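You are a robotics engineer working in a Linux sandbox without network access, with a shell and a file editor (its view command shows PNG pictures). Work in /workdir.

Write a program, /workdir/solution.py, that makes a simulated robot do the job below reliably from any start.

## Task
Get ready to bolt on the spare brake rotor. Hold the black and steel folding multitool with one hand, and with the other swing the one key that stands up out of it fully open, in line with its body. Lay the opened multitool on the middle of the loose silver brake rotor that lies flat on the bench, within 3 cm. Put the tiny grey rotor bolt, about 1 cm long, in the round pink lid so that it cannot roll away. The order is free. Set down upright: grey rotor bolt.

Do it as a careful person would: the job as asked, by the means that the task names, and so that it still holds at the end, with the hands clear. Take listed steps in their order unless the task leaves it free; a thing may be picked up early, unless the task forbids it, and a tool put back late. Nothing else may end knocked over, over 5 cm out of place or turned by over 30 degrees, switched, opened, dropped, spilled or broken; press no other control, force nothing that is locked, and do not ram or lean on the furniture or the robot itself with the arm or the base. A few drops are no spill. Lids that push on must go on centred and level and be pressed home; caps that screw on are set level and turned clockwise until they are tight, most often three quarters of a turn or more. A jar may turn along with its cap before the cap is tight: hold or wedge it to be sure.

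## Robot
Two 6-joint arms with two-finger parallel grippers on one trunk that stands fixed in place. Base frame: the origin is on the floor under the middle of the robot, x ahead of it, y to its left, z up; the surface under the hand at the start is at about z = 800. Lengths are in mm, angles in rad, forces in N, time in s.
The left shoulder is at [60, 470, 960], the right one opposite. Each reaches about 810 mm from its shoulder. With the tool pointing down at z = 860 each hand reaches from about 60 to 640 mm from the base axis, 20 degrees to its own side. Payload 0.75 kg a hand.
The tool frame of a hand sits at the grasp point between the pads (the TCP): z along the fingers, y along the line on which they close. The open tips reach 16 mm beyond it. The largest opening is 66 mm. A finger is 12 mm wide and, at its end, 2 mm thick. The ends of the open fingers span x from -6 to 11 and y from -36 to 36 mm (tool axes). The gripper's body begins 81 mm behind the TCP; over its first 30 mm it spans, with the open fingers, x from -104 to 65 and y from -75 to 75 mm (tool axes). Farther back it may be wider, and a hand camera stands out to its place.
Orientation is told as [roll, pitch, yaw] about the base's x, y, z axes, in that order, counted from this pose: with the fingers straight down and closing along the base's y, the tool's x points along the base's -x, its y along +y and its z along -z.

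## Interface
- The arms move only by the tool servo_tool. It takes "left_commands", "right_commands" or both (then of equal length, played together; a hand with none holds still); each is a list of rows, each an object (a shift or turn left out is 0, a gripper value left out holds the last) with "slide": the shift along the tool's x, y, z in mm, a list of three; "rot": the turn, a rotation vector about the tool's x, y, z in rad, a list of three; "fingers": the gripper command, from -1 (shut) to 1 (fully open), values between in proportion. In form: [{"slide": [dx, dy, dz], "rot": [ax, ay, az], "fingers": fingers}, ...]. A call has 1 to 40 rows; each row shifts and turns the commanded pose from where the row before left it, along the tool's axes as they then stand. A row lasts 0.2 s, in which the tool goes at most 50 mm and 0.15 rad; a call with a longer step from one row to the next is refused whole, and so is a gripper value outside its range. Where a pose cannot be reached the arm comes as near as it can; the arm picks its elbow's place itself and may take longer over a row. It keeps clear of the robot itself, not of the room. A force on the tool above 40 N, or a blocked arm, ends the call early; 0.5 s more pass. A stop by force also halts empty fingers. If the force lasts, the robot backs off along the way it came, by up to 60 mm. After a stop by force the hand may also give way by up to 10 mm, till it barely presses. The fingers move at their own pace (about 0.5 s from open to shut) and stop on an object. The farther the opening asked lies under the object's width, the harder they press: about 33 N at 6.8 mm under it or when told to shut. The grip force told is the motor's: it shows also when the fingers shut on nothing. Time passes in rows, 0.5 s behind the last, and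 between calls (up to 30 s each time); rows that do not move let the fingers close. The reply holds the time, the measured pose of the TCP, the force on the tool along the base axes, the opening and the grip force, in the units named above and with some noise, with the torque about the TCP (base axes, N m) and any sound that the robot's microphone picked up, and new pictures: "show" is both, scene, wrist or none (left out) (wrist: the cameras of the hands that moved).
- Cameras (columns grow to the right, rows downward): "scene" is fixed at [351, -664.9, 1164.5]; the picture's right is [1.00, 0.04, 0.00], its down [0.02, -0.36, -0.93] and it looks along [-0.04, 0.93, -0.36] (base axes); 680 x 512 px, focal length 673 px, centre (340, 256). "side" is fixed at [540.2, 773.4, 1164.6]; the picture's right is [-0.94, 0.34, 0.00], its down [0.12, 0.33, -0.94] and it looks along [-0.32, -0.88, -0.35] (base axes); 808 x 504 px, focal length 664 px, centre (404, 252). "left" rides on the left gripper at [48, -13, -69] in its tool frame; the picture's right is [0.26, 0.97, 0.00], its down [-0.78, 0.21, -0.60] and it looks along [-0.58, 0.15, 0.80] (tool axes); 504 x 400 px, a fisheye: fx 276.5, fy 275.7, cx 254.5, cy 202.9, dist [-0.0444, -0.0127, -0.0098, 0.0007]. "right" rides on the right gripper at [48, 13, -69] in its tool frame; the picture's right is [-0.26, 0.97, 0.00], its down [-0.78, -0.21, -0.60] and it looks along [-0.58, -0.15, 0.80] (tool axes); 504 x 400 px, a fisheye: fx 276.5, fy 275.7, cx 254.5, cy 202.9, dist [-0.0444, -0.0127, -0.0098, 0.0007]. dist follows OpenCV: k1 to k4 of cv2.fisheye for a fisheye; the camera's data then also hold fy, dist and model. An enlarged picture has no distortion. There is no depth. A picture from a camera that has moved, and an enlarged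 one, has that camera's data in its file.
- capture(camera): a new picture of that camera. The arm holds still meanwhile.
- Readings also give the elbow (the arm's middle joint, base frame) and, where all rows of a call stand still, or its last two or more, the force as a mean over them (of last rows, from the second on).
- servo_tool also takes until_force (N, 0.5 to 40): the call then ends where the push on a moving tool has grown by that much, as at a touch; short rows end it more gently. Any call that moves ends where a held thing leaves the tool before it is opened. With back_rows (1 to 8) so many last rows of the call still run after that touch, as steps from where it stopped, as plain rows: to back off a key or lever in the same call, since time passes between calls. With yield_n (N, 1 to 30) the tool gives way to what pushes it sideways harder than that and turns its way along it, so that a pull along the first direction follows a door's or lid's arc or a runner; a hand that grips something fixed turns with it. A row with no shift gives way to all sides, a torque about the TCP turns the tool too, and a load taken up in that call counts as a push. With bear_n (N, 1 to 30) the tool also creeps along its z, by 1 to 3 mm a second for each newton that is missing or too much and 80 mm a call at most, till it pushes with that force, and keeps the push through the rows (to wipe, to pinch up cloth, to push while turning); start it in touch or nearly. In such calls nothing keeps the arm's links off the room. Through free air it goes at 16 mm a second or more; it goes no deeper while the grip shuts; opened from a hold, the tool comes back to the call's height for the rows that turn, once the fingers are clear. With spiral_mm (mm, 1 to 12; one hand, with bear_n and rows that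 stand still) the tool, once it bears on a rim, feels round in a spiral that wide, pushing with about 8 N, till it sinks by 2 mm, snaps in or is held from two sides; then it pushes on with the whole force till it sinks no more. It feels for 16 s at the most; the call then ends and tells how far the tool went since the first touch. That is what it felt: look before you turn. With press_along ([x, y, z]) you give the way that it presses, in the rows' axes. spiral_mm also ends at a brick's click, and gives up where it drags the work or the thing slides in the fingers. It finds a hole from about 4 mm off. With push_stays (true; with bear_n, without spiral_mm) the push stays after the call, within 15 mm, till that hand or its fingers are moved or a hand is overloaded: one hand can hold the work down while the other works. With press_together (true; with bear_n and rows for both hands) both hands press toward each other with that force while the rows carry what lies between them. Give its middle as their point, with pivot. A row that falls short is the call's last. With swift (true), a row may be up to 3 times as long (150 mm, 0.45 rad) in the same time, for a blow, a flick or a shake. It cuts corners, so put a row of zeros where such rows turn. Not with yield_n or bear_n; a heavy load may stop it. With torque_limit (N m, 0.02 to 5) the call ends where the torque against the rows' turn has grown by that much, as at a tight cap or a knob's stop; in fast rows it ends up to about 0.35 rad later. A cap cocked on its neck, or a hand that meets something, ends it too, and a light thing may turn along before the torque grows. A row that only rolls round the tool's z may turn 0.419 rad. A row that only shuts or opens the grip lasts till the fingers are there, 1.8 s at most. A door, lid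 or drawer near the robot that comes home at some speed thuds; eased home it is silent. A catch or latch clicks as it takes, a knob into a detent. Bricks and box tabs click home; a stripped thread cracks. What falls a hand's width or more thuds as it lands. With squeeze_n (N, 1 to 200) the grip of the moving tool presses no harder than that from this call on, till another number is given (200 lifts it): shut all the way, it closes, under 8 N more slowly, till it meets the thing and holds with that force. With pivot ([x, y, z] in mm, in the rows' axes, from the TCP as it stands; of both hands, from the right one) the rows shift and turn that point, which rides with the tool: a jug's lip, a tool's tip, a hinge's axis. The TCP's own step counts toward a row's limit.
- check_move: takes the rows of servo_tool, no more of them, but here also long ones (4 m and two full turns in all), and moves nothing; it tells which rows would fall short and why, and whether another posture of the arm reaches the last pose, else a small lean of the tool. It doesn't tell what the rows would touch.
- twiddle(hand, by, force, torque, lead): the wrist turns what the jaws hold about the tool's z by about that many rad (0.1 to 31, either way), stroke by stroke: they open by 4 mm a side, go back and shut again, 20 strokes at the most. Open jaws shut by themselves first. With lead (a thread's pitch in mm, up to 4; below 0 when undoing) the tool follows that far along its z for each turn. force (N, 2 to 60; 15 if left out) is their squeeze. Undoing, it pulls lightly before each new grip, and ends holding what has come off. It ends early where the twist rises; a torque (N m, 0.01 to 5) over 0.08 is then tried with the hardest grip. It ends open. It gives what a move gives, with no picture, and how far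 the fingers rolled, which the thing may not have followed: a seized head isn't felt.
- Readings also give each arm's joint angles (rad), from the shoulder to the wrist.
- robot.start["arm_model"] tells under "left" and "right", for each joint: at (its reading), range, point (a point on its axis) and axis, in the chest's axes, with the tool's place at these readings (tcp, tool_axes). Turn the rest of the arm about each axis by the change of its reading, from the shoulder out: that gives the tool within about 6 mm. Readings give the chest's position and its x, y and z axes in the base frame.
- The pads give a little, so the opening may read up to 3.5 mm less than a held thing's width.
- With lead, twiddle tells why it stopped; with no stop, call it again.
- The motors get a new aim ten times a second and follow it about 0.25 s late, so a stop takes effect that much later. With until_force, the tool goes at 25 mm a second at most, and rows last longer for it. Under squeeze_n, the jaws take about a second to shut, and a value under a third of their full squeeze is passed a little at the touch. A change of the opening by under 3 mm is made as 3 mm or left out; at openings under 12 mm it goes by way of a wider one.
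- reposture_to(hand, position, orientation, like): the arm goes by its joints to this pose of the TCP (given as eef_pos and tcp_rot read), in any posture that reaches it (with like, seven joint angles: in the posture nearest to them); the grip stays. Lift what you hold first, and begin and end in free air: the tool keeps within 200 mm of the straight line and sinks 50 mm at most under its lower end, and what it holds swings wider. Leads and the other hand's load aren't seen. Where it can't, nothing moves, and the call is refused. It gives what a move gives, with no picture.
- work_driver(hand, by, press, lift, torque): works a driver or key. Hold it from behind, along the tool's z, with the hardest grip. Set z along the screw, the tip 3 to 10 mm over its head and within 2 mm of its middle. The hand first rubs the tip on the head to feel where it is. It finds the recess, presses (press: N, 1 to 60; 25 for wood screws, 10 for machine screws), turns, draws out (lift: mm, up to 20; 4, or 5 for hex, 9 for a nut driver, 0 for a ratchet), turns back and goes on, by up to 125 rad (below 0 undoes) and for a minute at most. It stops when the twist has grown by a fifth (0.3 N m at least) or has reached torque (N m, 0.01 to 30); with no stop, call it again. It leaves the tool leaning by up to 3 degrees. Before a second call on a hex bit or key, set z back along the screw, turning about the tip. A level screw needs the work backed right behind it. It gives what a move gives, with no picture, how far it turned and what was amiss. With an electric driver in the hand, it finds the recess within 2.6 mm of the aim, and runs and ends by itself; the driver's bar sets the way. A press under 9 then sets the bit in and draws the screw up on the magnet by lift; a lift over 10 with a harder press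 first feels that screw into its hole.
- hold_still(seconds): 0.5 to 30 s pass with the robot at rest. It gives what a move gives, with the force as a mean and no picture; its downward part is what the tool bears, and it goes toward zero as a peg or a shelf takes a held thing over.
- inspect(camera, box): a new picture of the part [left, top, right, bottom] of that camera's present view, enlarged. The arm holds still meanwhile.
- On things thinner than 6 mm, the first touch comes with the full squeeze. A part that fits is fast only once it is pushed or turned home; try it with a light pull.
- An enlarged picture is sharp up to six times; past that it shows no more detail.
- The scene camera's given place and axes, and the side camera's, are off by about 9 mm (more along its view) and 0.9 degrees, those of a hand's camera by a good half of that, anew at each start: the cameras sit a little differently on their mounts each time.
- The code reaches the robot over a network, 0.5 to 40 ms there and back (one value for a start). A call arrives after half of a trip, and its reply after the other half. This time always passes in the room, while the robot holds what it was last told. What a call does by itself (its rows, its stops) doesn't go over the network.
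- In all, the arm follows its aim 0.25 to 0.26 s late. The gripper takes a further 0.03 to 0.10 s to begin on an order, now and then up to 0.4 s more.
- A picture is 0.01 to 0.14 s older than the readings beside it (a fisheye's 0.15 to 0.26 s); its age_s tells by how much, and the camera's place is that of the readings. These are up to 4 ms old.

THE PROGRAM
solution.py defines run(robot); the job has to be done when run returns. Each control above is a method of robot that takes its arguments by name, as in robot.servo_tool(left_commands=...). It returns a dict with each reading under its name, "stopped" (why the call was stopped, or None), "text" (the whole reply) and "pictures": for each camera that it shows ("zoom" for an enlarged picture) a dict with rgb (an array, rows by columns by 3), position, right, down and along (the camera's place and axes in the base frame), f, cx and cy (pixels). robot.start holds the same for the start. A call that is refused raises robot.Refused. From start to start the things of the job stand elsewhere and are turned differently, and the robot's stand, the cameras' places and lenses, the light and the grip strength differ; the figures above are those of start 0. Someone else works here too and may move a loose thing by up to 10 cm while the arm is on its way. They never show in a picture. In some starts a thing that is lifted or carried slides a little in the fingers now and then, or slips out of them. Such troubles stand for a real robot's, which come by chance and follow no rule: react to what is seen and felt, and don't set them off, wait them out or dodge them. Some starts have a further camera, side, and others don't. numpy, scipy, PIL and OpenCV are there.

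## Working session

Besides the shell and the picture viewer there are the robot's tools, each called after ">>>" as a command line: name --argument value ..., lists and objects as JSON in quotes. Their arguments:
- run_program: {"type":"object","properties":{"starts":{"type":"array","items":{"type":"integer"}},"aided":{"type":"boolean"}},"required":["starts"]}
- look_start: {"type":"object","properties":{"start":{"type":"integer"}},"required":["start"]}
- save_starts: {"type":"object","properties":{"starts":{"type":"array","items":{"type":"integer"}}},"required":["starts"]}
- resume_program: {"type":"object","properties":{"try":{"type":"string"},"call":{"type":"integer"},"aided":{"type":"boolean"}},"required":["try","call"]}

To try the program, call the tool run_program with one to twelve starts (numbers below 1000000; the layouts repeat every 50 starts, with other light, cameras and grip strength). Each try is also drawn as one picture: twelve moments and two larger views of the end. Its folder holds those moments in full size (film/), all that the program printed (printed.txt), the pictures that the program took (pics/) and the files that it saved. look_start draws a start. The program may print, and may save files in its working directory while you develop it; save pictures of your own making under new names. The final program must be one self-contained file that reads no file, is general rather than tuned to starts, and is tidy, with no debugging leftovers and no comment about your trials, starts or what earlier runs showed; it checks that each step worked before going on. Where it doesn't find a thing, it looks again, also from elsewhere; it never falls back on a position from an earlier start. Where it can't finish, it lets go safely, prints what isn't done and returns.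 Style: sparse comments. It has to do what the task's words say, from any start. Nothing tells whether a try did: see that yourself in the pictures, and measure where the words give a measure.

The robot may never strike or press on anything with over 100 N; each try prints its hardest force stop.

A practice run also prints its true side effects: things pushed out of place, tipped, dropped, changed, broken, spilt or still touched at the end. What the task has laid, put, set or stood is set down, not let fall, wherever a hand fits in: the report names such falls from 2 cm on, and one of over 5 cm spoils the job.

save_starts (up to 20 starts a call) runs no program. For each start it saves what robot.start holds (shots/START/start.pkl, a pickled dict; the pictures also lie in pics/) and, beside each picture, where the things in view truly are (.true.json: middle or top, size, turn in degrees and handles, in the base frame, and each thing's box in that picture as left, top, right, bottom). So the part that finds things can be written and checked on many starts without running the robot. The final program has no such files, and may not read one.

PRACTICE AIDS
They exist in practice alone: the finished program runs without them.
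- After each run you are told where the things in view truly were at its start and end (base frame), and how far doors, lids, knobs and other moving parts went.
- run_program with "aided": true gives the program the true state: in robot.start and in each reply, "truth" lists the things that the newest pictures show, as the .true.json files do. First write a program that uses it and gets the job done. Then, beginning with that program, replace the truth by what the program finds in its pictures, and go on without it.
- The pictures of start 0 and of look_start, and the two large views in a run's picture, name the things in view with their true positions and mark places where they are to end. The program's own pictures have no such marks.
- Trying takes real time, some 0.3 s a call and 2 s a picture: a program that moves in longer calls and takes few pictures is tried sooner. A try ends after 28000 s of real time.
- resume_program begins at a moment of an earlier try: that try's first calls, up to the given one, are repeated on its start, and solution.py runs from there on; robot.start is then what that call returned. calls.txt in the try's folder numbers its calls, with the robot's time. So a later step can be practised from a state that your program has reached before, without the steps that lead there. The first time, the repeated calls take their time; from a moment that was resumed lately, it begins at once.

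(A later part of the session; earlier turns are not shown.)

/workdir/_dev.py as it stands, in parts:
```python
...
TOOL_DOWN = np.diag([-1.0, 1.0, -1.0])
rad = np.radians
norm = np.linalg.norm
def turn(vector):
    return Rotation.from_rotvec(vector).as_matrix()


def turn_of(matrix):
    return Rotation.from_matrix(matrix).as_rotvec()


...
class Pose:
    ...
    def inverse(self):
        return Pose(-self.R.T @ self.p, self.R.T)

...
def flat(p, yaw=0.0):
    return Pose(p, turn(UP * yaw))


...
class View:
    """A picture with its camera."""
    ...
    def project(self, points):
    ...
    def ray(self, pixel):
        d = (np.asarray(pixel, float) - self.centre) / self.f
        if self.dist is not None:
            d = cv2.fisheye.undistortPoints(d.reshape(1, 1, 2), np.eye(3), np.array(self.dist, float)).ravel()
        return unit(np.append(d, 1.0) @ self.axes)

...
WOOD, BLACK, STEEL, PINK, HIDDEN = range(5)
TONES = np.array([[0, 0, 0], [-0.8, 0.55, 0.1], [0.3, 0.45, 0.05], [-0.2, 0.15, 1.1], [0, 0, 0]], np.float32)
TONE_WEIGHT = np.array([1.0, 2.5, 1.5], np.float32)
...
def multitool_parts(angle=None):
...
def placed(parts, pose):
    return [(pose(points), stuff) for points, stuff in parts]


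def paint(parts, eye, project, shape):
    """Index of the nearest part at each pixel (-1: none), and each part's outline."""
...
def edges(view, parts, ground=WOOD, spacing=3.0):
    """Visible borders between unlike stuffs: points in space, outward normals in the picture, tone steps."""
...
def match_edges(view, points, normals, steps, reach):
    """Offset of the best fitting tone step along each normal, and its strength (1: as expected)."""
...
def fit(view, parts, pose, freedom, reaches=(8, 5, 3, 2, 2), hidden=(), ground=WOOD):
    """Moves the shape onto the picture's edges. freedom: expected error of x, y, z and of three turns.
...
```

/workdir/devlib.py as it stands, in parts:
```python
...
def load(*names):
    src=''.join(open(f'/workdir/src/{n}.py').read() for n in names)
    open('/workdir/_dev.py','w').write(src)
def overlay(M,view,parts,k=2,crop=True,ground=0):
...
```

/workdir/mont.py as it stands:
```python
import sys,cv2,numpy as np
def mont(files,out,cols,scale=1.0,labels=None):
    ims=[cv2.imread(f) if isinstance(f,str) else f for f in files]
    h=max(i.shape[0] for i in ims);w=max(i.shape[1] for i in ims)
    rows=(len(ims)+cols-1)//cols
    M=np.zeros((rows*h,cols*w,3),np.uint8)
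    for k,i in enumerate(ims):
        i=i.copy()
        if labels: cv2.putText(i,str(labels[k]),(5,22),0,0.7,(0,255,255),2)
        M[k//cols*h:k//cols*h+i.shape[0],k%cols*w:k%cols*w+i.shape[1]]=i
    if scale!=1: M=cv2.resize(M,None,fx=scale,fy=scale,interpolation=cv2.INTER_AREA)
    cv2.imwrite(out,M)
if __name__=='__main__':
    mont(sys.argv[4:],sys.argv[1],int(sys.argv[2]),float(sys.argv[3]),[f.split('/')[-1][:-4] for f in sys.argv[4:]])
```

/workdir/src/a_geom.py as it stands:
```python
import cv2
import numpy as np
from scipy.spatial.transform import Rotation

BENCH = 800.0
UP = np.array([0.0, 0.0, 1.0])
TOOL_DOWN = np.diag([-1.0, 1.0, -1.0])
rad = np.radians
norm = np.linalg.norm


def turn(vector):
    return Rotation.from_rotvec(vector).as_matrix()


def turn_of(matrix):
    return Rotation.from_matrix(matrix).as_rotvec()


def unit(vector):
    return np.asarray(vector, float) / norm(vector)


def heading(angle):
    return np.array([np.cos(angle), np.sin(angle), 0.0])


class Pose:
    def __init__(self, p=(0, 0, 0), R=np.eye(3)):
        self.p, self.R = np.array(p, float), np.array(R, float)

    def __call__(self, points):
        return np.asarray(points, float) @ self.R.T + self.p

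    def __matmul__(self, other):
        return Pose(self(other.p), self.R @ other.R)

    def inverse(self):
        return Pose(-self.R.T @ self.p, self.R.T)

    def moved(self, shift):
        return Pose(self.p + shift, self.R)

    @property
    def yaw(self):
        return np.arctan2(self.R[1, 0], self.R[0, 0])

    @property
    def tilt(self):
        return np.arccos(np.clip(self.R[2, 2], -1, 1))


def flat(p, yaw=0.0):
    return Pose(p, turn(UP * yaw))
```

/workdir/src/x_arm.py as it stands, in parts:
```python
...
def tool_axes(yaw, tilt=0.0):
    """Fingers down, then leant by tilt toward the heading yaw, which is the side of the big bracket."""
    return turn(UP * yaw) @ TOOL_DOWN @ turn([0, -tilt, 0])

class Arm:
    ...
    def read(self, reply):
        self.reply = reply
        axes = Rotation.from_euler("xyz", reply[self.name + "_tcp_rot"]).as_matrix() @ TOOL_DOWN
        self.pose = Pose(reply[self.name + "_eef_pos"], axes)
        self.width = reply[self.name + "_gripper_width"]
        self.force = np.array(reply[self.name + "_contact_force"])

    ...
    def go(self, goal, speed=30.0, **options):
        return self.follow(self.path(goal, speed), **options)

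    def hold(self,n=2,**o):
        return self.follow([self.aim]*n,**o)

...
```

>>> run_program --starts '[0,13,49]' --aided true

```text
start 0: the program ran to its end; ended at 80 s after 101 calls; force stops 0; side effects: none; picture: runs/007_start0/film.png
truly, at the start (base frame, mm): folding multitool middle [504.0, -90.0, 807.0], turned -90.0 degrees; star key middle [512.0, -116.0, 821.0], turned to 70.0 degrees (shut 0.0, open 180.0); slotted brake rotor middle [397.0, 266.0, 801.0], turned 16.0 degrees; spare bolt middle [350.0, -213.0, 805.0], turned -108.0 degrees; pink lid top [330.0, -19.0, 802.0], turned -109.0 degrees; pink tub lid middle [330.0, -19.0, 806.0], turned -109.0 degrees; four millimetre key middle [496.0, -75.0, 807.0], turned to -0.0 degrees (shut 0.0, open 180.0); five millimetre key middle [507.0, -78.0, 807.0], turned to -0.0 degrees (shut 0.0, open 180.0); thinnest hex key middle [517.0, -68.0, 807.0], turned to -0.0 degrees (shut 0.0, open 180.0); three millimetre key middle [490.0, -109.0, 807.0], turned to -0.0 degrees (shut 0.0, open 180.0); cross-head key middle [501.0, -108.0, 807.0], turned to -0.0 degrees (shut 0.0, open 180.0)
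truly, at the end (base frame, mm): folding multitool middle [504.0, -90.0, 807.0], turned -90.0 degrees; star key middle [512.0, -116.0, 821.0], turned to 70.0 degrees (shut 0.0, open 180.0); slotted brake rotor middle [397.0, 266.0, 801.0], turned 16.0 degrees; spare bolt middle [350.0, -213.0, 805.0], turned -108.0 degrees; pink lid top [330.0, -19.0, 802.0], turned -109.0 degrees; pink rag middle [624.0, -424.0, 816.0], its own corners [[625.0, -274.0, 803.0], [603.0, -524.0, 803.0], [605.0, -567.0, 806.0], [737.0, -359.0, 808.0]], 38% lying open; green star driver middle [380.0, 829.0, 806.0], turned -90.0 degrees; three millimetre key middle [490.0, -109.0, 807.0], turned to -0.0 degrees (shut 0.0, open 180.0); cross-head key middle [501.0, -108.0, 807.0], turned to -0.0 degrees (shut 0.0, open 180.0); chalk stub middle [683.0, -555.0, 805.0], turned -78.0 degrees; grey shop towel middle [379.0, -800.0, 806.0], its own corners [[238.0, -649.0, 805.0], [252.0, -946.0, 803.0], [507.0, -951.0, 807.0], [518.0, -653.0, 803.0]], 89% lying open; four millimetre key middle [496.0, -75.0, 807.0], turned to -0.0 degrees (shut 0.0, open 180.0); five millimetre key middle [507.0, -78.0, 807.0], turned to -0.0 degrees (shut 0.0, open 180.0); thinnest hex key middle [517.0, -68.0, 807.0], turned to -0.0 degrees (shut 0.0, open 180.0); pink tub lid middle [330.0, -19.0, 806.0], turned -109.0 degrees
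truly, parts that move: star key turns from 0 (shut) to 180 (open) degrees: 70 at the start, 70 to 70 on the way, 70 at the end; four millimetre key turns from 0 (shut) to 180 (open) degrees: -0 at the start, -0 to -0 on the way, -0 at the end; five millimetre key turns from 0 (shut) to 180 (open) degrees: -0 at the start, -0 to -0 on the way, -0 at the end; thinnest hex key turns from 0 (shut) to 180 (open) degrees: -0 at the start, -0 to -0 on the way, -0 at the end; three millimetre key turns from 0 (shut) to 180 (open) degrees: -0 at the start, -0 to -0 on the way, -0 at the end; cross-head key turns from 0 (shut) to 180 (open) degrees: -0 at the start, -0 to -0 on the way, -0 at the end; pliers handle turns from 0 (shut) to 32 (open) degrees: 0 at the start, 0 to 0 on the way, 0 at the end
66.0 0.0 
r 56.4 aim [ 412.8 -168.   950. ] err [-1.5 -2.9  1.8] [ 0.   0.2 -0.2] F [-10.9 -10.5  -2.1] w 66.0 0.1 
r 58.3 aim [ 412.8 -168.   890. ] err [ 0.2 -1.2  2.9] [ 0.3 -0.2 -0.4] F [-12.8 -11.7  -2. ] w 66.0 0.1 
r 59.0 aim [ 412.8 -168.   890. ] err [ 0.1 -0.6  2.8] [ 0.3 -0.2 -0.2] F [-11.3 -11.3  -0.1] w 66.0 0.1 
r 62.3 aim [ 412.8 -168.   890. ] err [-0.3 -0.3  2.6] [ 0.1 -0.1  0.4] F [-13.2 -11.6  -1. ] w 66.0 0.0 
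r 63.0 aim [ 412.8 -168.   890. ] err [-0.5 -0.4  2.5] [-0.  -0.1  0.1] F [-11.  -10.6  -0.7] w 66.0 0.0 
r 65.2 aim [ 435.4 -161.5  880. ] err [ -2.    1.3 -13.2] [-0.9  1.3 -0.3] F [14.1 12.9 -5.5] w 66.0 0.1 
r 65.9 aim [ 420.4 -161.5  880. ] err [  0.3  -1.  -11.8] [-0.9  1.4 -0.1] F [13.8 12.1 -4. ] w 66.0 0.2 
r 66.6 aim [ 420.4 -161.5  880. ] err [ -0.1  -1.3 -11.5] [-0.9  1.4 -0.1] F [14.6 10.4 -3.7] w 66.0 0.1 
r 67.3 aim [ 420.4 -146.5  880. ] err [-1.1 -1.7 -2.5] [-0.2  0.5  0.2] F [-8.4 -8.7 -2. ] w 66.0 0.0 
r 68.0 aim [ 420.4 -161.5  880. ] err [ -0.9   1.9 -10.1] [-0.9  1.2  0.3] F [12.9 12.1 -2.2] w 66.0 0.1 
r 68.8 aim [ 420.4 -161.5  880. ] err [ -1.3   1.5 -10.5] [-1.   1.3  0.3] F [12.1 12.  -2.8] w 66.0 0.1 
r 69.5 aim [ 420.4 -161.5  895. ] err [ -4.1  -0.7 -16.2] [-1.3  1.7  0.4] F [-1.1  0.5 -9.9] w 66.0 0.1 
r 70.2 aim [ 420.4 -161.5  880. ] err [-0.   2.3  0.1] [-0.3  0.5  0.3] F [6.7 6.1 1.9] w 66.0 0.1 
r 70.9 aim [ 420.4 -161.5  880. ] err [ 0.2  2.4 -0.1] [-0.2  0.4  0.3] F [6.6 6.8 2.3] w 66.0 0.0 
r 71.6 aim [ 405.4 -161.5  880. ] err [ 0.8 -0.1 -9.9] [-1.   1.3  0.1] F [13.5 10.6 -3.6] w 66.0 0.1 
r 72.3 aim [ 420.4 -161.5  880. ] err [-2.8  0.5  0.2] [-0.1  0.3  0.3] F [-11.1  -8.3  -2.8] w 66.0 0.0 
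r 73.1 aim [ 420.4 -161.5  880. ] err [-1.9  1.1  1.3] [0.  0.2 0.3] F [-10.4  -6.9  -0.4] w 66.0 0.0 
r 73.8 aim [ 420.4 -176.5  880. ] err [-1.8  2.5 -7.8] [-0.7  1.   0.3] F [11.5 11.1 -3.5] w 66.0 0.0 
r 74.5 aim [ 420.4 -161.5  880. ] err [-1.8 -1.8 -1.2] [-0.1  0.4  0.2] F [-9.3 -8.6 -2.2] w 66.0 0.1 
r 75.2 aim [ 420.4 -161.5  880. ] err [-1.5 -1.4 -0.8] [-0.1  0.3  0.2] F [-8.5 -7.8 -2.3] w 66.0 0.1 
r 76.0 aim [ 420.4 -161.5  865. ] err [1.8 1.3 8.6] [ 0.5 -0.4  0.2] F [1.9 1.1 6.2] w 66.0 0.1 
r 76.7 aim [ 420.4 -161.5  880. ] err [-3.1 -2.2 -8.3] [-0.7  1.   0.2] F [-4.6 -4.7 -5.8] w 66.0 0.0 
r 77.4 aim [ 420.4 -161.5  880. ] err [-3.1 -2.1 -8.1] [-0.7  1.   0.2] F [-3.6 -4.2 -6.3] w 66.0 0.0 
r 79.9 aim [ 330. -430.  960.] err [ 1.1  5.  -2.9] [0.7 0.5 0.3] F [14.4  3.   0.1] w 66.0 0.0

start 13: the program ran to its end; ended at 92 s after 110 calls; force stops 0; side effects: none; picture: runs/007_start13/film.png
truly, at the start (base frame, mm): folding multitool middle [455.0, 17.0, 807.0], turned -90.0 degrees; star key middle [463.0, -9.0, 821.0], turned to 70.0 degrees (shut 0.0, open 180.0); slotted brake rotor middle [426.0, 185.0, 801.0], turned -38.0 degrees; spare bolt middle [464.0, -95.0, 805.0], turned -66.0 degrees; pink lid top [316.0, -74.0, 802.0], turned -88.0 degrees; pink tub lid middle [316.0, -74.0, 806.0], turned -88.0 degrees; four millimetre key middle [447.0, 32.0, 807.0], turned to -0.0 degrees (shut 0.0, open 180.0); five millimetre key middle [458.0, 30.0, 807.0], turned to -0.0 degrees (shut 0.0, open 180.0); thinnest hex key middle [469.0, 39.0, 807.0], turned to -0.0 degrees (shut 0.0, open 180.0); three millimetre key middle [441.0, -2.0, 807.0], turned to -0.0 degrees (shut 0.0, open 180.0); cross-head key middle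 [452.0, -1.0, 807.0], turned to -0.0 degrees (shut 0.0, open 180.0)
truly, at the end (base frame, mm): folding multitool middle [455.0, 17.0, 807.0], turned -90.0 degrees; star key middle [463.0, -9.0, 821.0], turned to 70.0 degrees (shut 0.0, open 180.0); slotted brake rotor middle [426.0, 185.0, 801.0], turned -38.0 degrees; spare bolt middle [464.0, -95.0, 805.0], turned -66.0 degrees; pink lid top [316.0, -74.0, 802.0], turned -88.0 degrees; pink rag middle [624.0, -424.0, 816.0], its own corners [[625.0, -274.0, 803.0], [603.0, -524.0, 803.0], [605.0, -567.0, 806.0], [737.0, -359.0, 808.0]], 38% lying open; green star driver middle [380.0, 829.0, 806.0], turned -90.0 degrees; pink tub lid middle [316.0, -74.0, 806.0], turned -88.0 degrees; chalk stub middle [683.0, -555.0, 805.0], turned -78.0 degrees; grey shop towel middle [379.0, -800.0, 806.0], its own corners [[238.0, -649.0, 805.0], [252.0, -946.0, 803.0], [507.0, -951.0, 807.0], [518.0, -653.0, 803.0]], 89% lying open; four millimetre key middle [447.0, 32.0, 807.0], turned to -0.0 degrees (shut 0.0, open 180.0); thinnest hex key middle [469.0, 39.0, 807.0], turned to -0.0 degrees (shut 0.0, open 180.0); five millimetre key middle [458.0, 30.0, 807.0], turned to -0.0 degrees (shut 0.0, open 180.0)
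truly, parts that move: star key turns from 0 (shut) to 180 (open) degrees: 70 at the start, 70 to 70 on the way, 70 at the end; four millimetre key turns from 0 (shut) to 180 (open) degrees: -0 at the start, -0 to -0 on the way, -0 at the end; five millimetre key turns from 0 (shut) to 180 (open) degrees: -0 at the start, -0 to -0 on the way, -0 at the end; thinnest hex key turns from 0 (shut) to 180 (open) degrees: -0 at the start, -0 to -0 on the way, -0 at the end; three millimetre key turns from 0 (shut) to 180 (open) degrees: -0 at the start, -0 to -0 on the way, -0 at the end; cross-head key turns from 0 (shut) to 180 (open) degrees: -0 at the start, -0 to -0 on the way, -0 at the end; pliers handle turns from 0 (shut) to 32 (open) degrees: 0 at the start, 0 to 0 on the way, 0 at the end
r [-0.8 -4.1  1.3] [-0.4  0.2 -0.1] F [-10.9 -13.6  -2.8] w 65.8 0.1 
r 66.8 aim [379.4 -76.2 950. ] err [ 0.1 -3.   1.2] [-0.3  0.1 -0.1] F [-10.5 -13.6  -2.7] w 65.8 0.1 
r 68.8 aim [379.4 -76.2 890. ] err [ 0.7 -1.1  2.1] [-0.1 -0.2 -0.4] F [-13.2 -17.2  -2.7] w 65.8 0.1 
r 69.5 aim [379.4 -76.2 890. ] err [ 0.8 -1.   2. ] [-0.1 -0.1 -0.3] F [-13.5 -16.9  -2.1] w 65.8 0.0 
r 72.9 aim [379.4 -76.2 890. ] err [ 0.5 -0.1  2.6] [-0.1 -0.2  0.1] F [-5.4 -5.5  1.9] w 65.8 0.0 
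r 73.6 aim [379.4 -76.2 890. ] err [ 0.6 -0.1  2.5] [-0.  -0.2 -0. ] F [-0.2 -1.   4. ] w 65.8 0.1 
r 75.8 aim [400.7 -68.4 880. ] err [ -1.7  -0.2 -11.6] [-1.3  1.1 -0.3] F [12.7 16.3 -3. ] w 65.8 0.1 
r 76.6 aim [385.7 -68.4 880. ] err [  0.8  -1.3 -10.1] [-1.2  1.  -0.2] F [14.1 15.5 -1.9] w 65.8 0.1 
r 77.3 aim [385.7 -68.4 880. ] err [  0.3  -1.5 -10.2] [-1.2  1.  -0.1] F [13.3 15.  -2.3] w 65.8 0.1 
r 78.1 aim [385.7 -53.4 880. ] err [-1.4 -3.6  1.8] [-0.2  0.3 -0.2] F [ -9.6 -13.   -1.9] w 65.8 0.1 
r 78.8 aim [385.7 -68.4 880. ] err [-1.   1.6 -8. ] [-1.1  0.8 -0.2] F [12.7 14.4 -1.4] w 65.8 0.0 
r 79.6 aim [385.7 -68.4 880. ] err [-1.1  1.1 -8.5] [-1.1  0.8 -0.2] F [10.8 15.6 -1.9] w 65.8 0.0 
r 80.4 aim [385.7 -68.4 895. ] err [ -3.2  -2.6 -15. ] [-1.7  1.2 -0.2] F [-2.2 -1.5 -8.8] w 65.8 0.0 
r 81.1 aim [385.7 -68.4 880. ] err [0.1 0.9 0.5] [-0.4  0.3 -0.1] F [6.1 9.5 3.1] w 65.8 0.0 
r 81.9 aim [385.7 -68.4 880. ] err [0.2 0.8 0.2] [-0.3  0.3 -0.1] F [5.5 8.6 2.5] w 65.8 0.0 
r 82.7 aim [370.7 -68.4 880. ] err [  0.6  -2.3 -11.1] [-1.3  1.1 -0.2] F [12.2 15.9 -2. ] w 65.8 0.1 
r 83.4 aim [385.7 -68.4 880. ] err [-2.9 -1.5 -2.3] [-0.4  0.2 -0.1] F [-10.1 -11.5  -2.8] w 65.8 0.1 
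r 84.2 aim [385.7 -68.4 880. ] err [-2.5 -1.5 -2.1] [-0.4  0.2  0. ] F [-9.5 -9.6 -1.3] w 65.8 0.1 
r 85.0 aim [385.7 -83.4 880. ] err [ -1.2  -0.3 -12.1] [-1.1  0.8  0. ] F [13.1 15.9 -2.2] w 65.8 0.0 
r 85.7 aim [385.7 -68.4 880. ] err [-1.4 -3.  -0.2] [-0.1  0.1 -0.1] F [ -9.7 -13.3  -2.2] w 65.8 0.1 
r 86.4 aim [385.7 -68.4 880. ] err [-1.1 -2.5  0.2] [-0.   0.  -0.1] F [ -9.9 -13.1  -1.6] w 65.8 0.0 
r 87.2 aim [385.7 -68.4 865. ] err [1.1 0.4 5.2] [ 0.2 -0.2 -0.1] F [-0.8 -1.9  3.5] w 65.8 0.0 
r 88.0 aim [385.7 -68.4 880. ] err [ -2.3  -3.6 -11.5] [-0.9  0.8 -0.1] F [-3.8 -5.6 -6.5] w 65.8 0.1 
r 88.7 aim [385.7 -68.4 880. ] err [ -2.3  -3.5 -11.3] [-1.   0.8 -0.1] F [-3.7 -4.1 -6.1] w 65.8 0.1 
r 91.9 aim [ 330. -430.  960.] err [ 1.8  3.3 -1.9] [ 0.8  0.3 -0. ] F [12.6  2.7 -0.3] w 65.8 0.0

start 49: the program ran to its end; ended at 91 s after 110 calls; force stops 0; side effects: none; picture: runs/007_start49/film.png
truly, at the start (base frame, mm): folding multitool middle [438.0, 24.0, 807.0], turned -90.0 degrees; star key middle [446.0, -2.0, 821.0], turned to 70.0 degrees (shut 0.0, open 180.0); slotted brake rotor middle [397.0, 172.0, 801.0], turned -161.0 degrees; spare bolt middle [498.0, -157.0, 805.0], turned -140.0 degrees; pink lid top [321.0, -135.0, 802.0], turned -94.0 degrees; pink tub lid middle [321.0, -135.0, 806.0], turned -94.0 degrees; four millimetre key middle [430.0, 39.0, 807.0], turned to -0.0 degrees (shut 0.0, open 180.0); three millimetre key middle [425.0, 5.0, 807.0], turned to -0.0 degrees (shut 0.0, open 180.0); five millimetre key middle [441.0, 37.0, 807.0], turned to -0.0 degrees (shut 0.0, open 180.0); cross-head key middle [435.0, 6.0, 807.0], turned to -0.0 degrees (shut 0.0, open 180.0); thinnest hex key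 middle [452.0, 46.0, 807.0], turned to -0.0 degrees (shut 0.0, open 180.0); pink rag middle [624.0, -424.0, 816.0], its own corners [[625.0, -274.0, 803.0], [603.0, -524.0, 803.0], [605.0, -567.0, 806.0], [737.0, -359.0, 808.0]], 38% lying open
truly, at the end (base frame, mm): folding multitool middle [438.0, 24.0, 807.0], turned -90.0 degrees; star key middle [446.0, -2.0, 821.0], turned to 70.0 degrees (shut 0.0, open 180.0); slotted brake rotor middle [397.0, 172.0, 801.0], turned -161.0 degrees; spare bolt middle [498.0, -157.0, 805.0], turned -140.0 degrees; pink lid top [321.0, -135.0, 802.0], turned -94.0 degrees; pink rag middle [624.0, -424.0, 816.0], its own corners [[625.0, -274.0, 803.0], [603.0, -524.0, 803.0], [605.0, -567.0, 806.0], [737.0, -359.0, 808.0]], 38% lying open; pink tub lid middle [321.0, -135.0, 806.0], turned -94.0 degrees; green star driver middle [380.0, 829.0, 806.0], turned -90.0 degrees; chalk stub middle [683.0, -555.0, 805.0], turned -78.0 degrees; grey shop towel middle [379.0, -800.0, 806.0], its own corners [[238.0, -649.0, 805.0], [252.0, -946.0, 803.0], [507.0, -951.0, 807.0], [518.0, -653.0, 803.0]], 89% lying open; four millimetre key middle [430.0, 39.0, 807.0], turned to -0.0 degrees (shut 0.0, open 180.0); thinnest hex key middle [452.0, 46.0, 807.0], turned to -0.0 degrees (shut 0.0, open 180.0); five millimetre key middle [441.0, 37.0, 807.0], turned to -0.0 degrees (shut 0.0, open 180.0)
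truly, parts that move: star key turns from 0 (shut) to 180 (open) degrees: 70 at the start, 70 to 70 on the way, 70 at the end; four millimetre key turns from 0 (shut) to 180 (open) degrees: -0 at the start, -0 to -0 on the way, -0 at the end; three millimetre key turns from 0 (shut) to 180 (open) degrees: -0 at the start, -0 to -0 on the way, -0 at the end; five millimetre key turns from 0 (shut) to 180 (open) degrees: -0 at the start, -0 to -0 on the way, -0 at the end; cross-head key turns from 0 (shut) to 180 (open) degrees: -0 at the start, -0 to -0 on the way, -0 at the end; thinnest hex key turns from 0 (shut) to 180 (open) degrees: -0 at the start, -0 to -0 on the way, -0 at the end
. ] err [-1.2 -2.4  2.5] [-0.4  0.2 -0.2] F [-10.5 -14.1  -1.9] w 65.8 0.0 
r 65.8 aim [365.1 -71.3 950. ] err [-0.6 -1.9  2.7] [-0.3  0.1 -0.2] F [ -9.8 -13.7  -1.6] w 65.8 0.0 
r 67.7 aim [365.1 -71.3 890. ] err [-0.8 -1.1  3.7] [ 0.2 -0.5 -0.3] F [-11.4 -16.6  -1.7] w 65.8 0.0 
r 68.5 aim [365.1 -71.3 890. ] err [-0.7 -1.   3.8] [ 0.1 -0.5 -0.1] F [-11.7 -14.7  -1.9] w 65.8 0.1 
r 71.8 aim [365.1 -71.3 890. ] err [ 0.1 -0.2  3.2] [-0.1 -0.3  0.5] F [-5.3 -5.6  1.5] w 65.8 0.0 
r 72.6 aim [365.1 -71.3 890. ] err [ 0.2 -0.2  3.2] [-0.1 -0.3  0.5] F [-5.2 -6.9  1.8] w 65.8 0.0 
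r 74.8 aim [386.1 -63.3 880. ] err [ -1.2  -0.5 -13.8] [-1.5  0.9 -0. ] F [11.6 14.4 -4.4] w 65.8 0.1 
r 75.6 aim [371.1 -63.3 880. ] err [  0.9  -1.4 -12.2] [-1.6  0.8 -0.1] F [13.  16.4 -3.6] w 65.8 0.1 
r 76.3 aim [371.1 -63.3 880. ] err [  0.5  -1.7 -12.2] [-1.6  0.8 -0.1] F [12.3 14.3 -4.1] w 65.8 0.1 
r 77.1 aim [371.1 -48.3 880. ] err [-0.7 -2.3  0.9] [-0.3 -0.1 -0.1] F [ -9.  -13.1  -1.5] w 65.8 0.1 
r 77.8 aim [371.1 -63.3 880. ] err [ -0.8   0.4 -11.3] [-1.4  0.6  0. ] F [10.3 15.2 -2.9] w 65.8 0.1 
r 78.5 aim [371.1 -63.3 880. ] err [ -1.   -0.1 -11.7] [-1.5  0.7  0. ] F [10.5 16.1 -2. ] w 65.8 0.0 
r 79.3 aim [371.1 -63.3 895. ] err [ -2.7  -2.9 -18.2] [-2.  1.  0.] F [-0.4 -0.8 -9.8] w 65.8 0.0 
r 80.0 aim [371.1 -63.3 880. ] err [ 0.2  1.1 -1.7] [-0.6  0.   0. ] F [6.8 8.8 2.1] w 65.8 0.1 
r 80.8 aim [371.1 -63.3 880. ] err [ 0.2  1.1 -1.8] [-0.6  0.   0. ] F [6.  8.8 1.1] w 65.8 0.2 
r 81.5 aim [356.1 -63.3 880. ] err [  0.9  -0.9 -12.9] [-1.5  0.8 -0.1] F [11.9 14.9 -3.8] w 65.8 0.1 
r 82.2 aim [371.1 -63.3 880. ] err [-3.1 -2.3 -6.3] [-0.9  0.2  0. ] F [-6.4 -8.2 -2.9] w 65.8 0.0 
r 83.0 aim [371.1 -63.3 880. ] err [-2.1 -2.2 -5.7] [-0.9  0.2  0. ] F [-5.8 -7.3 -5.6] w 65.8 0.0 
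r 83.7 aim [371.1 -78.3 880. ] err [ -0.9   0.3 -12.4] [-1.6  0.7  0.1] F [11.8 16.3 -3.3] w 65.8 0.0 
r 84.5 aim [371.1 -63.3 880. ] err [-0.3 -3.3 -0.9] [-0.4 -0.  -0.1] F [ -8.3 -12.5  -1.7] w 65.8 0.2 
r 85.2 aim [371.1 -63.3 880. ] err [-0.1 -2.4  0. ] [-0.4 -0.  -0.1] F [ -8.2 -11.5  -1.9] w 65.8 0.0 
r 86.0 aim [371.1 -63.3 865. ] err [2.2 0.5 8.4] [ 0.2 -0.5 -0.1] F [1.8 2.7 6. ] w 65.8 0.0 
r 86.7 aim [371.1 -63.3 880. ] err [-1.4 -3.8 -9. ] [-1.1  0.5 -0.1] F [-3.2 -6.2 -5.6] w 65.8 0.0 
r 87.4 aim [371.1 -63.3 880. ] err [-1.4 -3.8 -8.8] [-1.1  0.5 -0.1] F [-4.4 -5.5 -5. ] w 65.8 0.0 
r 90.6 aim [ 330. -430.  960.] err [ 1.4  3.4 -3. ] [0.6 0.4 0.3] F [13.   1.4 -0.1] w 65.8 0.0
```

```bash
cd /workdir; ls runs/007_start0; cat > t5.py <<'E'
from devlib import *
load('a_geom','b_view')
import _dev as M
from _dev import *
from scipy.optimize import least_squares
def tpose(r,h): return Pose(r[h+'_eef_pos'],Rotation.from_euler('xyz',r[h+'_tcp_rot']).as_matrix()@TOOL_DOWN)
def toolview(z,P):
    v=View(z);v.eye=P.inverse()(v.eye);v.axes=v.axes@P.R;v.smooth=cv2.GaussianBlur(v.tones,(0,0),.8);return v
data=[];k=0
for s in (0,13,49):
    T,log=pickle.load(open(f'runs/007_start{s}/log.pkl','rb'))
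    for h in ('left','right'):
        for tag,hh,r,z in log:
            if tag=='finger' and hh==h: data.append((k,toolview(z,tpose(r,h)),r[h+'_gripper_width']))
        k+=1
def fingers(w,q):
    a,t,sa,sb,sy,gap,sy2,dz=q[:8];L=22
    out=[]
    for s in (-1,1):
        y=w/2+gap
        out.append((np.array([[x,s*(y+yy),16+dz*np.sign(x)] for x in (-a,a) for yy in (0,t)]+[[x,s*(y+yy),16-L] for x in (-a-sa*L,a+sb*L) for yy in (sy2*L,t+sy*L)]),BLACK))
    return out
q=np.array([5,1.2,.28,.28,.42,0,0.0,0]);sh=[]
for i in range(k):
    _,v,w=data[3*i];parts=fingers(w,q)
    best=None
    for dx in (-6,0,6):
        for dy in (-6,0,6):
            P,s=fit(v,parts,Pose([dx,dy,0]),[8,8,8,.002,.002,.002],(30,20,12,8,5,3))
            if best is None or s>best[1]: best=P,s
    print(i,best[0].p,best[1]);sh.append([*best[0].p,0,0,0])
x=np.concatenate([q,np.ravel(sh)])
def PP(x,i): return Pose(x[8+6*i:11+6*i],turn(x[11+6*i:14+6*i]))
for reach in (10,6,4,3,2):
    obs=[]
    for i,v,w in data:
        P=PP(x,i);pts,n,st=edges(v,placed(fingers(w,x),P),spacing=5)
        kk=P.inverse()(pts)[:,2]>-4;pts,n,st=pts[kk],n[kk],st[kk]
        off,s=match_edges(v,pts,n,st,reach)
        obs.append((v.project(pts)+n*off[:,None])[s>0.4])
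    def res(x):
        r=[]
        for (i,v,w),o in zip(data,obs):
            hs=[cv2.convexHull(v.project(PP(x,i)(p)).astype('f4')) for p,_ in fingers(w,x)]
            r+=[max(cv2.pointPolygonTest(h,(float(a),float(b)),True) for h in hs) for a,b in o]
        return np.array(r+[(x[2]-x[3])*30]+list(x[8:].reshape(-1,6)[:,3:].ravel()*200))
    E=np.array([.05,.05,.003,.003,.003,.05,.003,.05]+[.05,.05,.05,.001,.001,.001]*k)
    s=least_squares(res,x,loss='cauchy',f_scale=max(.7,reach/4),x_scale=E,jac=lambda x:np.stack([(res(x+e)-res(x-e))/(2*e.max()) for e in np.diag(E)],1),max_nfev=8)
    x=s.x;print(reach,np.round(x[:8],3).tolist(),np.median(abs(s.fun)),len(s.fun))
print(x[8:].reshape(-1,6)*[1,1,1,57,57,57])
pickle.dump(x,open('fing.pkl','wb'))
mont([overlay(M,v,placed(fingers(w,x),PP(x,i)),1,False) for i,v,w in data[:6]],'v/a.png',6,0.63)
E
python3 t5.py
```

```text
calls.txt
film
film.png
log.pkl
pics
printed.txt
solution.py
0 [ 2.94  2.84 -6.99] 0.2607003891050584
1 [ 0.14 -3.13  2.07] 0.24897959183673468
2 [ 9.08  2.47 -5.76] 0.18
3 [ 5.78 -2.51 -9.57] 0.2764976958525346
4 [ 5.3  -4.01  5.26] 0.26146788990825687
5 [ 5.53  6.97 -9.72] 0.3037383177570093
10 [4.733, 1.963, 0.387, 0.189, 0.488, -0.269, 0.112, 0.069] 0.6063906031055778 1500
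6 [4.819, 1.714, 0.368, 0.176, 0.515, -0.187, 0.105, 0.218] 0.42208285572700477 1815
4 [4.824, 1.703, 0.373, 0.169, 0.52, -0.186, 0.105, 0.185] 0.3754522867630302 1763
3 [4.851, 1.704, 0.366, 0.17, 0.519, -0.186, 0.103, 0.155] 0.32248526847716863 1740
2 [4.845, 1.68, 0.364, 0.171, 0.514, -0.185, 0.102, 0.16] 0.326079486422023 1745
[[ 2.6   3.09 -4.91  0.56  0.04  0.07]
 [ 0.08 -4.32  5.01 -0.73  0.36 -0.84]
 [ 9.41  2.27 -5.14  0.16  0.16 -0.03]
 [ 5.23 -4.05 -5.12  0.   -0.4  -0.75]
 [ 8.1  -2.25 -1.37  0.46 -0.6   0.55]
 [ 5.37  6.94 -7.29 -0.3  -0.64  0.33]]
```

View /workdir/v/a.png

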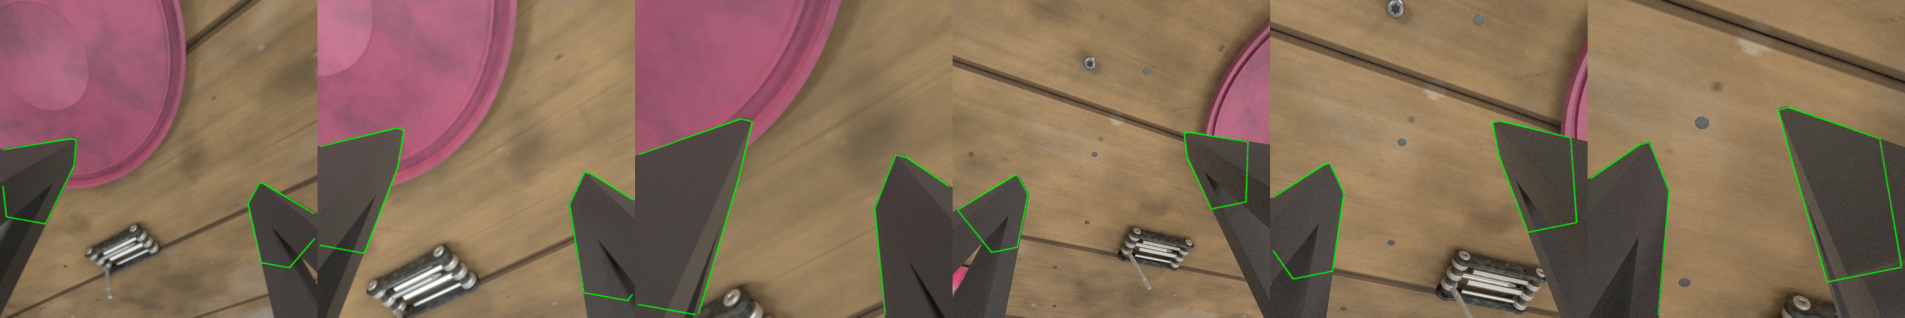

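```bash
cd /workdir; cat > t6.py <<'E'
from devlib import *
load('a_geom','b_view')
import _dev as M
from _dev import *
np.set_printoptions(precision=1)
def tpose(r,h): return Pose(r[h+'_eef_pos'],Rotation.from_euler('xyz',r[h+'_tcp_rot']).as_matrix()@TOOL_DOWN)
x=pickle.load(open('fing.pkl','rb'))[8:].reshape(-1,6);k=0;out=[]
for s in (0,13,49):
    T,log=pickle.load(open(f'runs/007_start{s}/log.pkl','rb'))
    P=flat(T['folding multitool']['centre'],-np.pi/2);parts=multitool_parts(rad(70))
    for h in ('left','right'):
        print(s,h)
        for tag,hh,r,z in log:
            if tag=='finger' or hh!=h: continue
            tp=tpose(r,h);v=View(z,tp.R@([4,0,0]-x[k,:3]))
            idx,_=paint(placed(parts,P),v.eye,v.project,(v.h,v.w))
            st=np.array([s for _,s in parts]+[0]);tm=TONES[st[idx]]*TONE_WEIGHT
            ys,xs=np.nonzero(idx>=0);y0,y1,x0,x1=max(ys.min()-10,0),ys.max()+10,max(xs.min()-10,0),xs.max()+10
            rr=cv2.matchTemplate(cv2.GaussianBlur(v.tones*TONE_WEIGHT,(0,0),3),cv2.GaussianBlur(tm[y0:y1,x0:x1],(0,0),3),cv2.TM_CCOEFF_NORMED)
            _,sc,_,(xx,y)=cv2.minMaxLoc(rr)
            uv=v.project(P.p)+[xx-x0,y-y0];P0=Pose(v.eye+v.ray(uv)*norm(P.p-v.eye),P.R)
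            Q,sh=fit(v,parts,P0,[10,10,10,.1,.1,.1],(12,10,8,6,4,3,2,2,2))
            true=P@Q.inverse()@tp
            if sh>0.6:
                out.append((s,h,r[h+'_joint angles'],tp,true))
                if s!=49: print(' ',tag,round(sh,2),'dp',true.p-tp.p,'dR',np.degrees(turn_of(true.R@tp.R.T)),'q',np.round(r[h+'_joint angles'],2).tolist())
        k+=1
pickle.dump(out,open('kin.pkl','wb'))
E
python3 t6.py
```

```text
0 left
  far 0.79 dp [-0.5 -2.5  2.7] dR [-1.   0.7  2.3] q [0.9, 0.84, 0.0, 0.76, 0.0, 1.53, 0.0]
  far 0.81 dp [-1.5 -1.5  1.2] dR [-1.4  0.3  2.4] q [1.01, 0.84, 0.0, 0.88, -0.03, 1.14, 0.12]
  far 0.73 dp [-1.4 -2.   2.2] dR [-1.   0.6  2.4] q [0.9, 0.62, 0.0, 1.11, 0.0, 1.42, 0.0]
  back 0.75 dp [-0.4 -1.1  2.4] dR [-1.4  0.6  2.5] q [0.9, 0.81, 0.0, 0.99, 0.0, 1.07, -0.0]
  back 0.7 dp [-0.2 -1.1  2.9] dR [-1.3  0.9  2.5] q [0.9, 0.76, 0.0, 1.02, 0.0, 1.06, -0.0]
  back 0.72 dp [ 0.  -1.   3.4] dR [-1.3  1.1  2.5] q [0.9, 0.76, 0.0, 1.0, 0.0, 1.07, -0.0]
  back 0.7 dp [-0.5 -0.9  3.1] dR [-1.3  0.9  2.5] q [0.9, 0.76, 0.0, 1.01, -0.0, 1.06, 0.0]
  back 0.74 dp [-0.4 -1.2  2.4] dR [-1.3  0.7  2.6] q [0.9, 0.81, 0.0, 0.99, -0.0, 1.08, 0.0]
  back 0.75 dp [-0.5 -1.   2.2] dR [-1.4  0.6  2.5] q [0.9, 0.81, 0.0, 1.0, -0.0, 1.07, 0.0]
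0 right
  far 0.78 dp [-2.9 -1.5  3.7] dR [ 2.9  2.9 -6. ] q [0.7, 0.34, 0.0, 1.64, 0.01, 1.16, -0.01]
  far 0.86 dp [-0.1 -5.5  1.3] dR [ 3.2  3.3 -6. ] q [0.85, 0.36, 0.0, 1.67, -0.06, 0.8, 0.18]
  far 0.81 dp [-3.7 -0.7  3.3] dR [ 2.9  2.8 -6. ] q [0.7, 0.19, 0.0, 1.8, 0.0, 1.16, -0.0]
  far 0.86 dp [-1.3 -2.4  4.1] dR [ 3.4  3.7 -5.5] q [0.7, 0.26, 0.0, 1.6, 0.0, 1.08, -0.0]
  back 0.8 dp [ 0.2 -5.1  2.5] dR [ 3.4  3.1 -6.4] q [0.7, 0.37, 0.0, 1.75, 0.0, 0.75, -0.01]
  back 0.82 dp [ 0.3 -5.   2.5] dR [ 3.4  3.1 -6.4] q [0.71, 0.37, 0.0, 1.75, 0.0, 0.75, -0.0]
  back 0.8 dp [ 0.2 -5.2  2.5] dR [ 3.4  3.2 -6.3] q [0.71, 0.35, 0.0, 1.74, 0.0, 0.75, -0.0]
  back 0.81 dp [ 0.2 -5.4  2.3] dR [ 3.5  3.2 -6.2] q [0.71, 0.34, 0.0, 1.76, 0.0, 0.75, -0.0]
  back 0.81 dp [ 0.1 -5.1  2.7] dR [ 3.4  3.2 -6.3] q [0.71, 0.34, 0.0, 1.76, 0.0, 0.74, -0.01]
  back 0.79 dp [ 0.1 -5.1  2.6] dR [ 3.3  3.1 -6.5] q [0.71, 0.35, 0.0, 1.76, 0.0, 0.74, -0.01]
13 left
  far 0.78 dp [-3.7 -6.5  2.7] dR [-3.2  0.1  2. ] q [0.86, 0.39, 0.0, 1.56, 0.0, 1.19, 0.0]
  far 0.69 dp [-5.7 -4.4  1.8] dR [-3.7 -0.8  1.9] q [0.99, 0.41, 0.0, 1.61, -0.06, 0.82, 0.17]
  far 0.72 dp [-4.  -6.8  1.8] dR [-3.4 -0.1  1.9] q [0.86, 0.24, 0.0, 1.72, -0.0, 1.19, 0.0]
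  far 0.79 dp [-2.6 -5.7  4.1] dR [-3.4  0.3  1.6] q [0.86, 0.32, 0.0, 1.52, 0.0, 1.11, -0.0]
  back 0.73 dp [-1.9 -4.1  3.9] dR [-3.4 -0.4  2.1] q [0.85, 0.42, 0.0, 1.67, 0.0, 0.78, -0.0]
  back 0.7 dp [-2.1 -4.   3.9] dR [-3.4 -0.4  2.1] q [0.85, 0.39, 0.0, 1.69, 0.0, 0.77, -0.0]
  back 0.71 dp [-2.  -4.   4.5] dR [-3.4 -0.3  2.1] q [0.85, 0.39, 0.0, 1.67, 0.0, 0.78, 0.0]
  back 0.73 dp [-2.2 -3.8  3.9] dR [-3.4 -0.3  2.1] q [0.86, 0.39, 0.0, 1.69, -0.0, 0.78, 0.0]
  back 0.75 dp [-2.2 -4.   4. ] dR [-3.4 -0.4  2.1] q [0.86, 0.41, 0.0, 1.67, -0.0, 0.78, 0.0]
  back 0.75 dp [-2.3 -3.8  3.6] dR [-3.5 -0.5  2.1] q [0.86, 0.41, 0.0, 1.69, -0.0, 0.77, 0.0]
13 right
  far 0.8 dp [ 0.6  3.  -2.2] dR [-0.7 -1.6 -1.5] q [0.89, 0.48, 0.0, 1.43, 0.0, 1.24, 0.0]
  far 0.76 dp [-1.   5.1 -2.1] dR [-0.2 -1.3 -1.4] q [1.01, 0.48, 0.0, 1.47, -0.05, 0.89, 0.15]
  far 0.77 dp [ 0.4  3.1 -2.4] dR [-0.7 -1.7 -1.4] q [0.88, 0.32, 0.0, 1.61, 0.0, 1.23, -0.01]
  far 0.85 dp [ 0.3  3.5 -1.2] dR [-0.5 -1.2 -1.6] q [0.89, 0.41, 0.0, 1.38, -0.0, 1.16, -0.0]
  far 0.66 dp [-0.7  3.5 -1.7] dR [-1.  -1.7 -1.4] q [0.89, 0.6, 0.0, 1.25, -0.0, 1.29, -0.8]
  back 0.79 dp [-0.3  3.8 -1.6] dR [-0.3 -1.2 -1.2] q [0.89, 0.49, 0.0, 1.54, 0.0, 0.84, 0.0]
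  back 0.79 dp [-0.4  4.2 -1.3] dR [-0.3 -1.2 -1.3] q [0.89, 0.49, 0.0, 1.54, -0.0, 0.84, 0.01]
  back 0.75 dp [-0.4  4.2 -0.9] dR [-0.3 -1.1 -1.3] q [0.89, 0.47, 0.0, 1.54, -0.0, 0.83, 0.0]
  back 0.77 dp [-0.3  4.3 -1.5] dR [-0.3 -1.1 -1.3] q [0.89, 0.46, 0.0, 1.56, -0.0, 0.82, 0.0]
  back 0.76 dp [-0.2  4.  -1.3] dR [-0.3 -1.1 -1.2] q [0.89, 0.46, 0.0, 1.57, 0.0, 0.82, -0.0]
  back 0.8 dp [-0.3  4.  -1.5] dR [-0.3 -1.1 -1.2] q [0.89, 0.48, 0.0, 1.57, 0.0, 0.82, 0.0]
49 left
49 right
```

```bash
cd /workdir; cat > src/x_kin.py <<'E'

def ik(self, pose):
    upper, fore, hand = self.links
    span = pose.p - hand * pose.R[:, 2] - self.shoulder
    reach = min(norm(span), upper + fore - 1)
    swing = np.arctan2(span[1], span[0])
    lift = np.arcsin(span[2] / norm(span)) + np.arccos((upper ** 2 + reach ** 2 - fore ** 2) / (2 * upper * reach))
    elbow = np.arccos((reach ** 2 - upper ** 2 - fore ** 2) / (2 * upper * fore))
    forearm = turn(UP * swing) @ turn([0, elbow - lift, 0])
    wrist = Rotation.from_matrix(forearm.T @ pose.R @ TOOL_ON_ARM.T).as_euler("XYX")
    return np.array([swing, lift, elbow, *wrist])
def fk(self, q):
    upper, fore, hand = self.links
    a = turn(UP * q[0]) @ turn([0, -q[1], 0])
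    b = a @ turn([0, q[2], 0])
    R = b @ Rotation.from_euler("XYX", q[3:]).as_matrix() @ TOOL_ON_ARM
    return Pose(self.shoulder + upper * a[:, 0] + fore * b[:, 0] + hand * R[:, 2], R)
TOOL_ON_ARM = turn([0, np.pi / 2, 0])
E
cat > src/e4.py <<'E'
import builtins
def print(*a): builtins.print(*a,file=open('log.txt','a'))
def run(robot):
    A={h:Arm(robot,h) for h in ('left','right')}
    log=[];rng=np.random.default_rng(1)
    park={'left':Pose([330,430,960],tool_axes(0)),'right':Pose([330,-430,960],tool_axes(0))}
    for h in A: A[h].go(park[h])
    for h,a in A.items():
        s=1 if h=='left' else -1
        for c,tilt in (([350,s*250,900],0),([470,s*100,900],0.3),([520,s*30,910],0.6)):
            az=np.arctan2(*(c-a.shoulder)[1::-1])
            a.go(Pose(c,tool_axes(az+0.3,tilt)))
            q0=ik(a,a.aim)
            for i in range(14):
                q=q0+rng.choice([-1,1],6)*rng.uniform(0.01,0.05,6)*[1,.6,1,1,1,1]
                before=ik(a,a.pose)
                a.go(fk(a,q));q1=ik(a,a.pose);F=a.force
                a.hold(3)
                log.append((h,before,q,q1,ik(a,a.pose),F,a.reply[h+'_joint angles']))
        a.go(park[h])
    pickle.dump(log,open('log.pkl','wb'))
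E
cat src/a_geom.py src/b_view.py src/x_arm.py src/x_kin.py src/e4.py > solution.py
```

```text
(no output)
```

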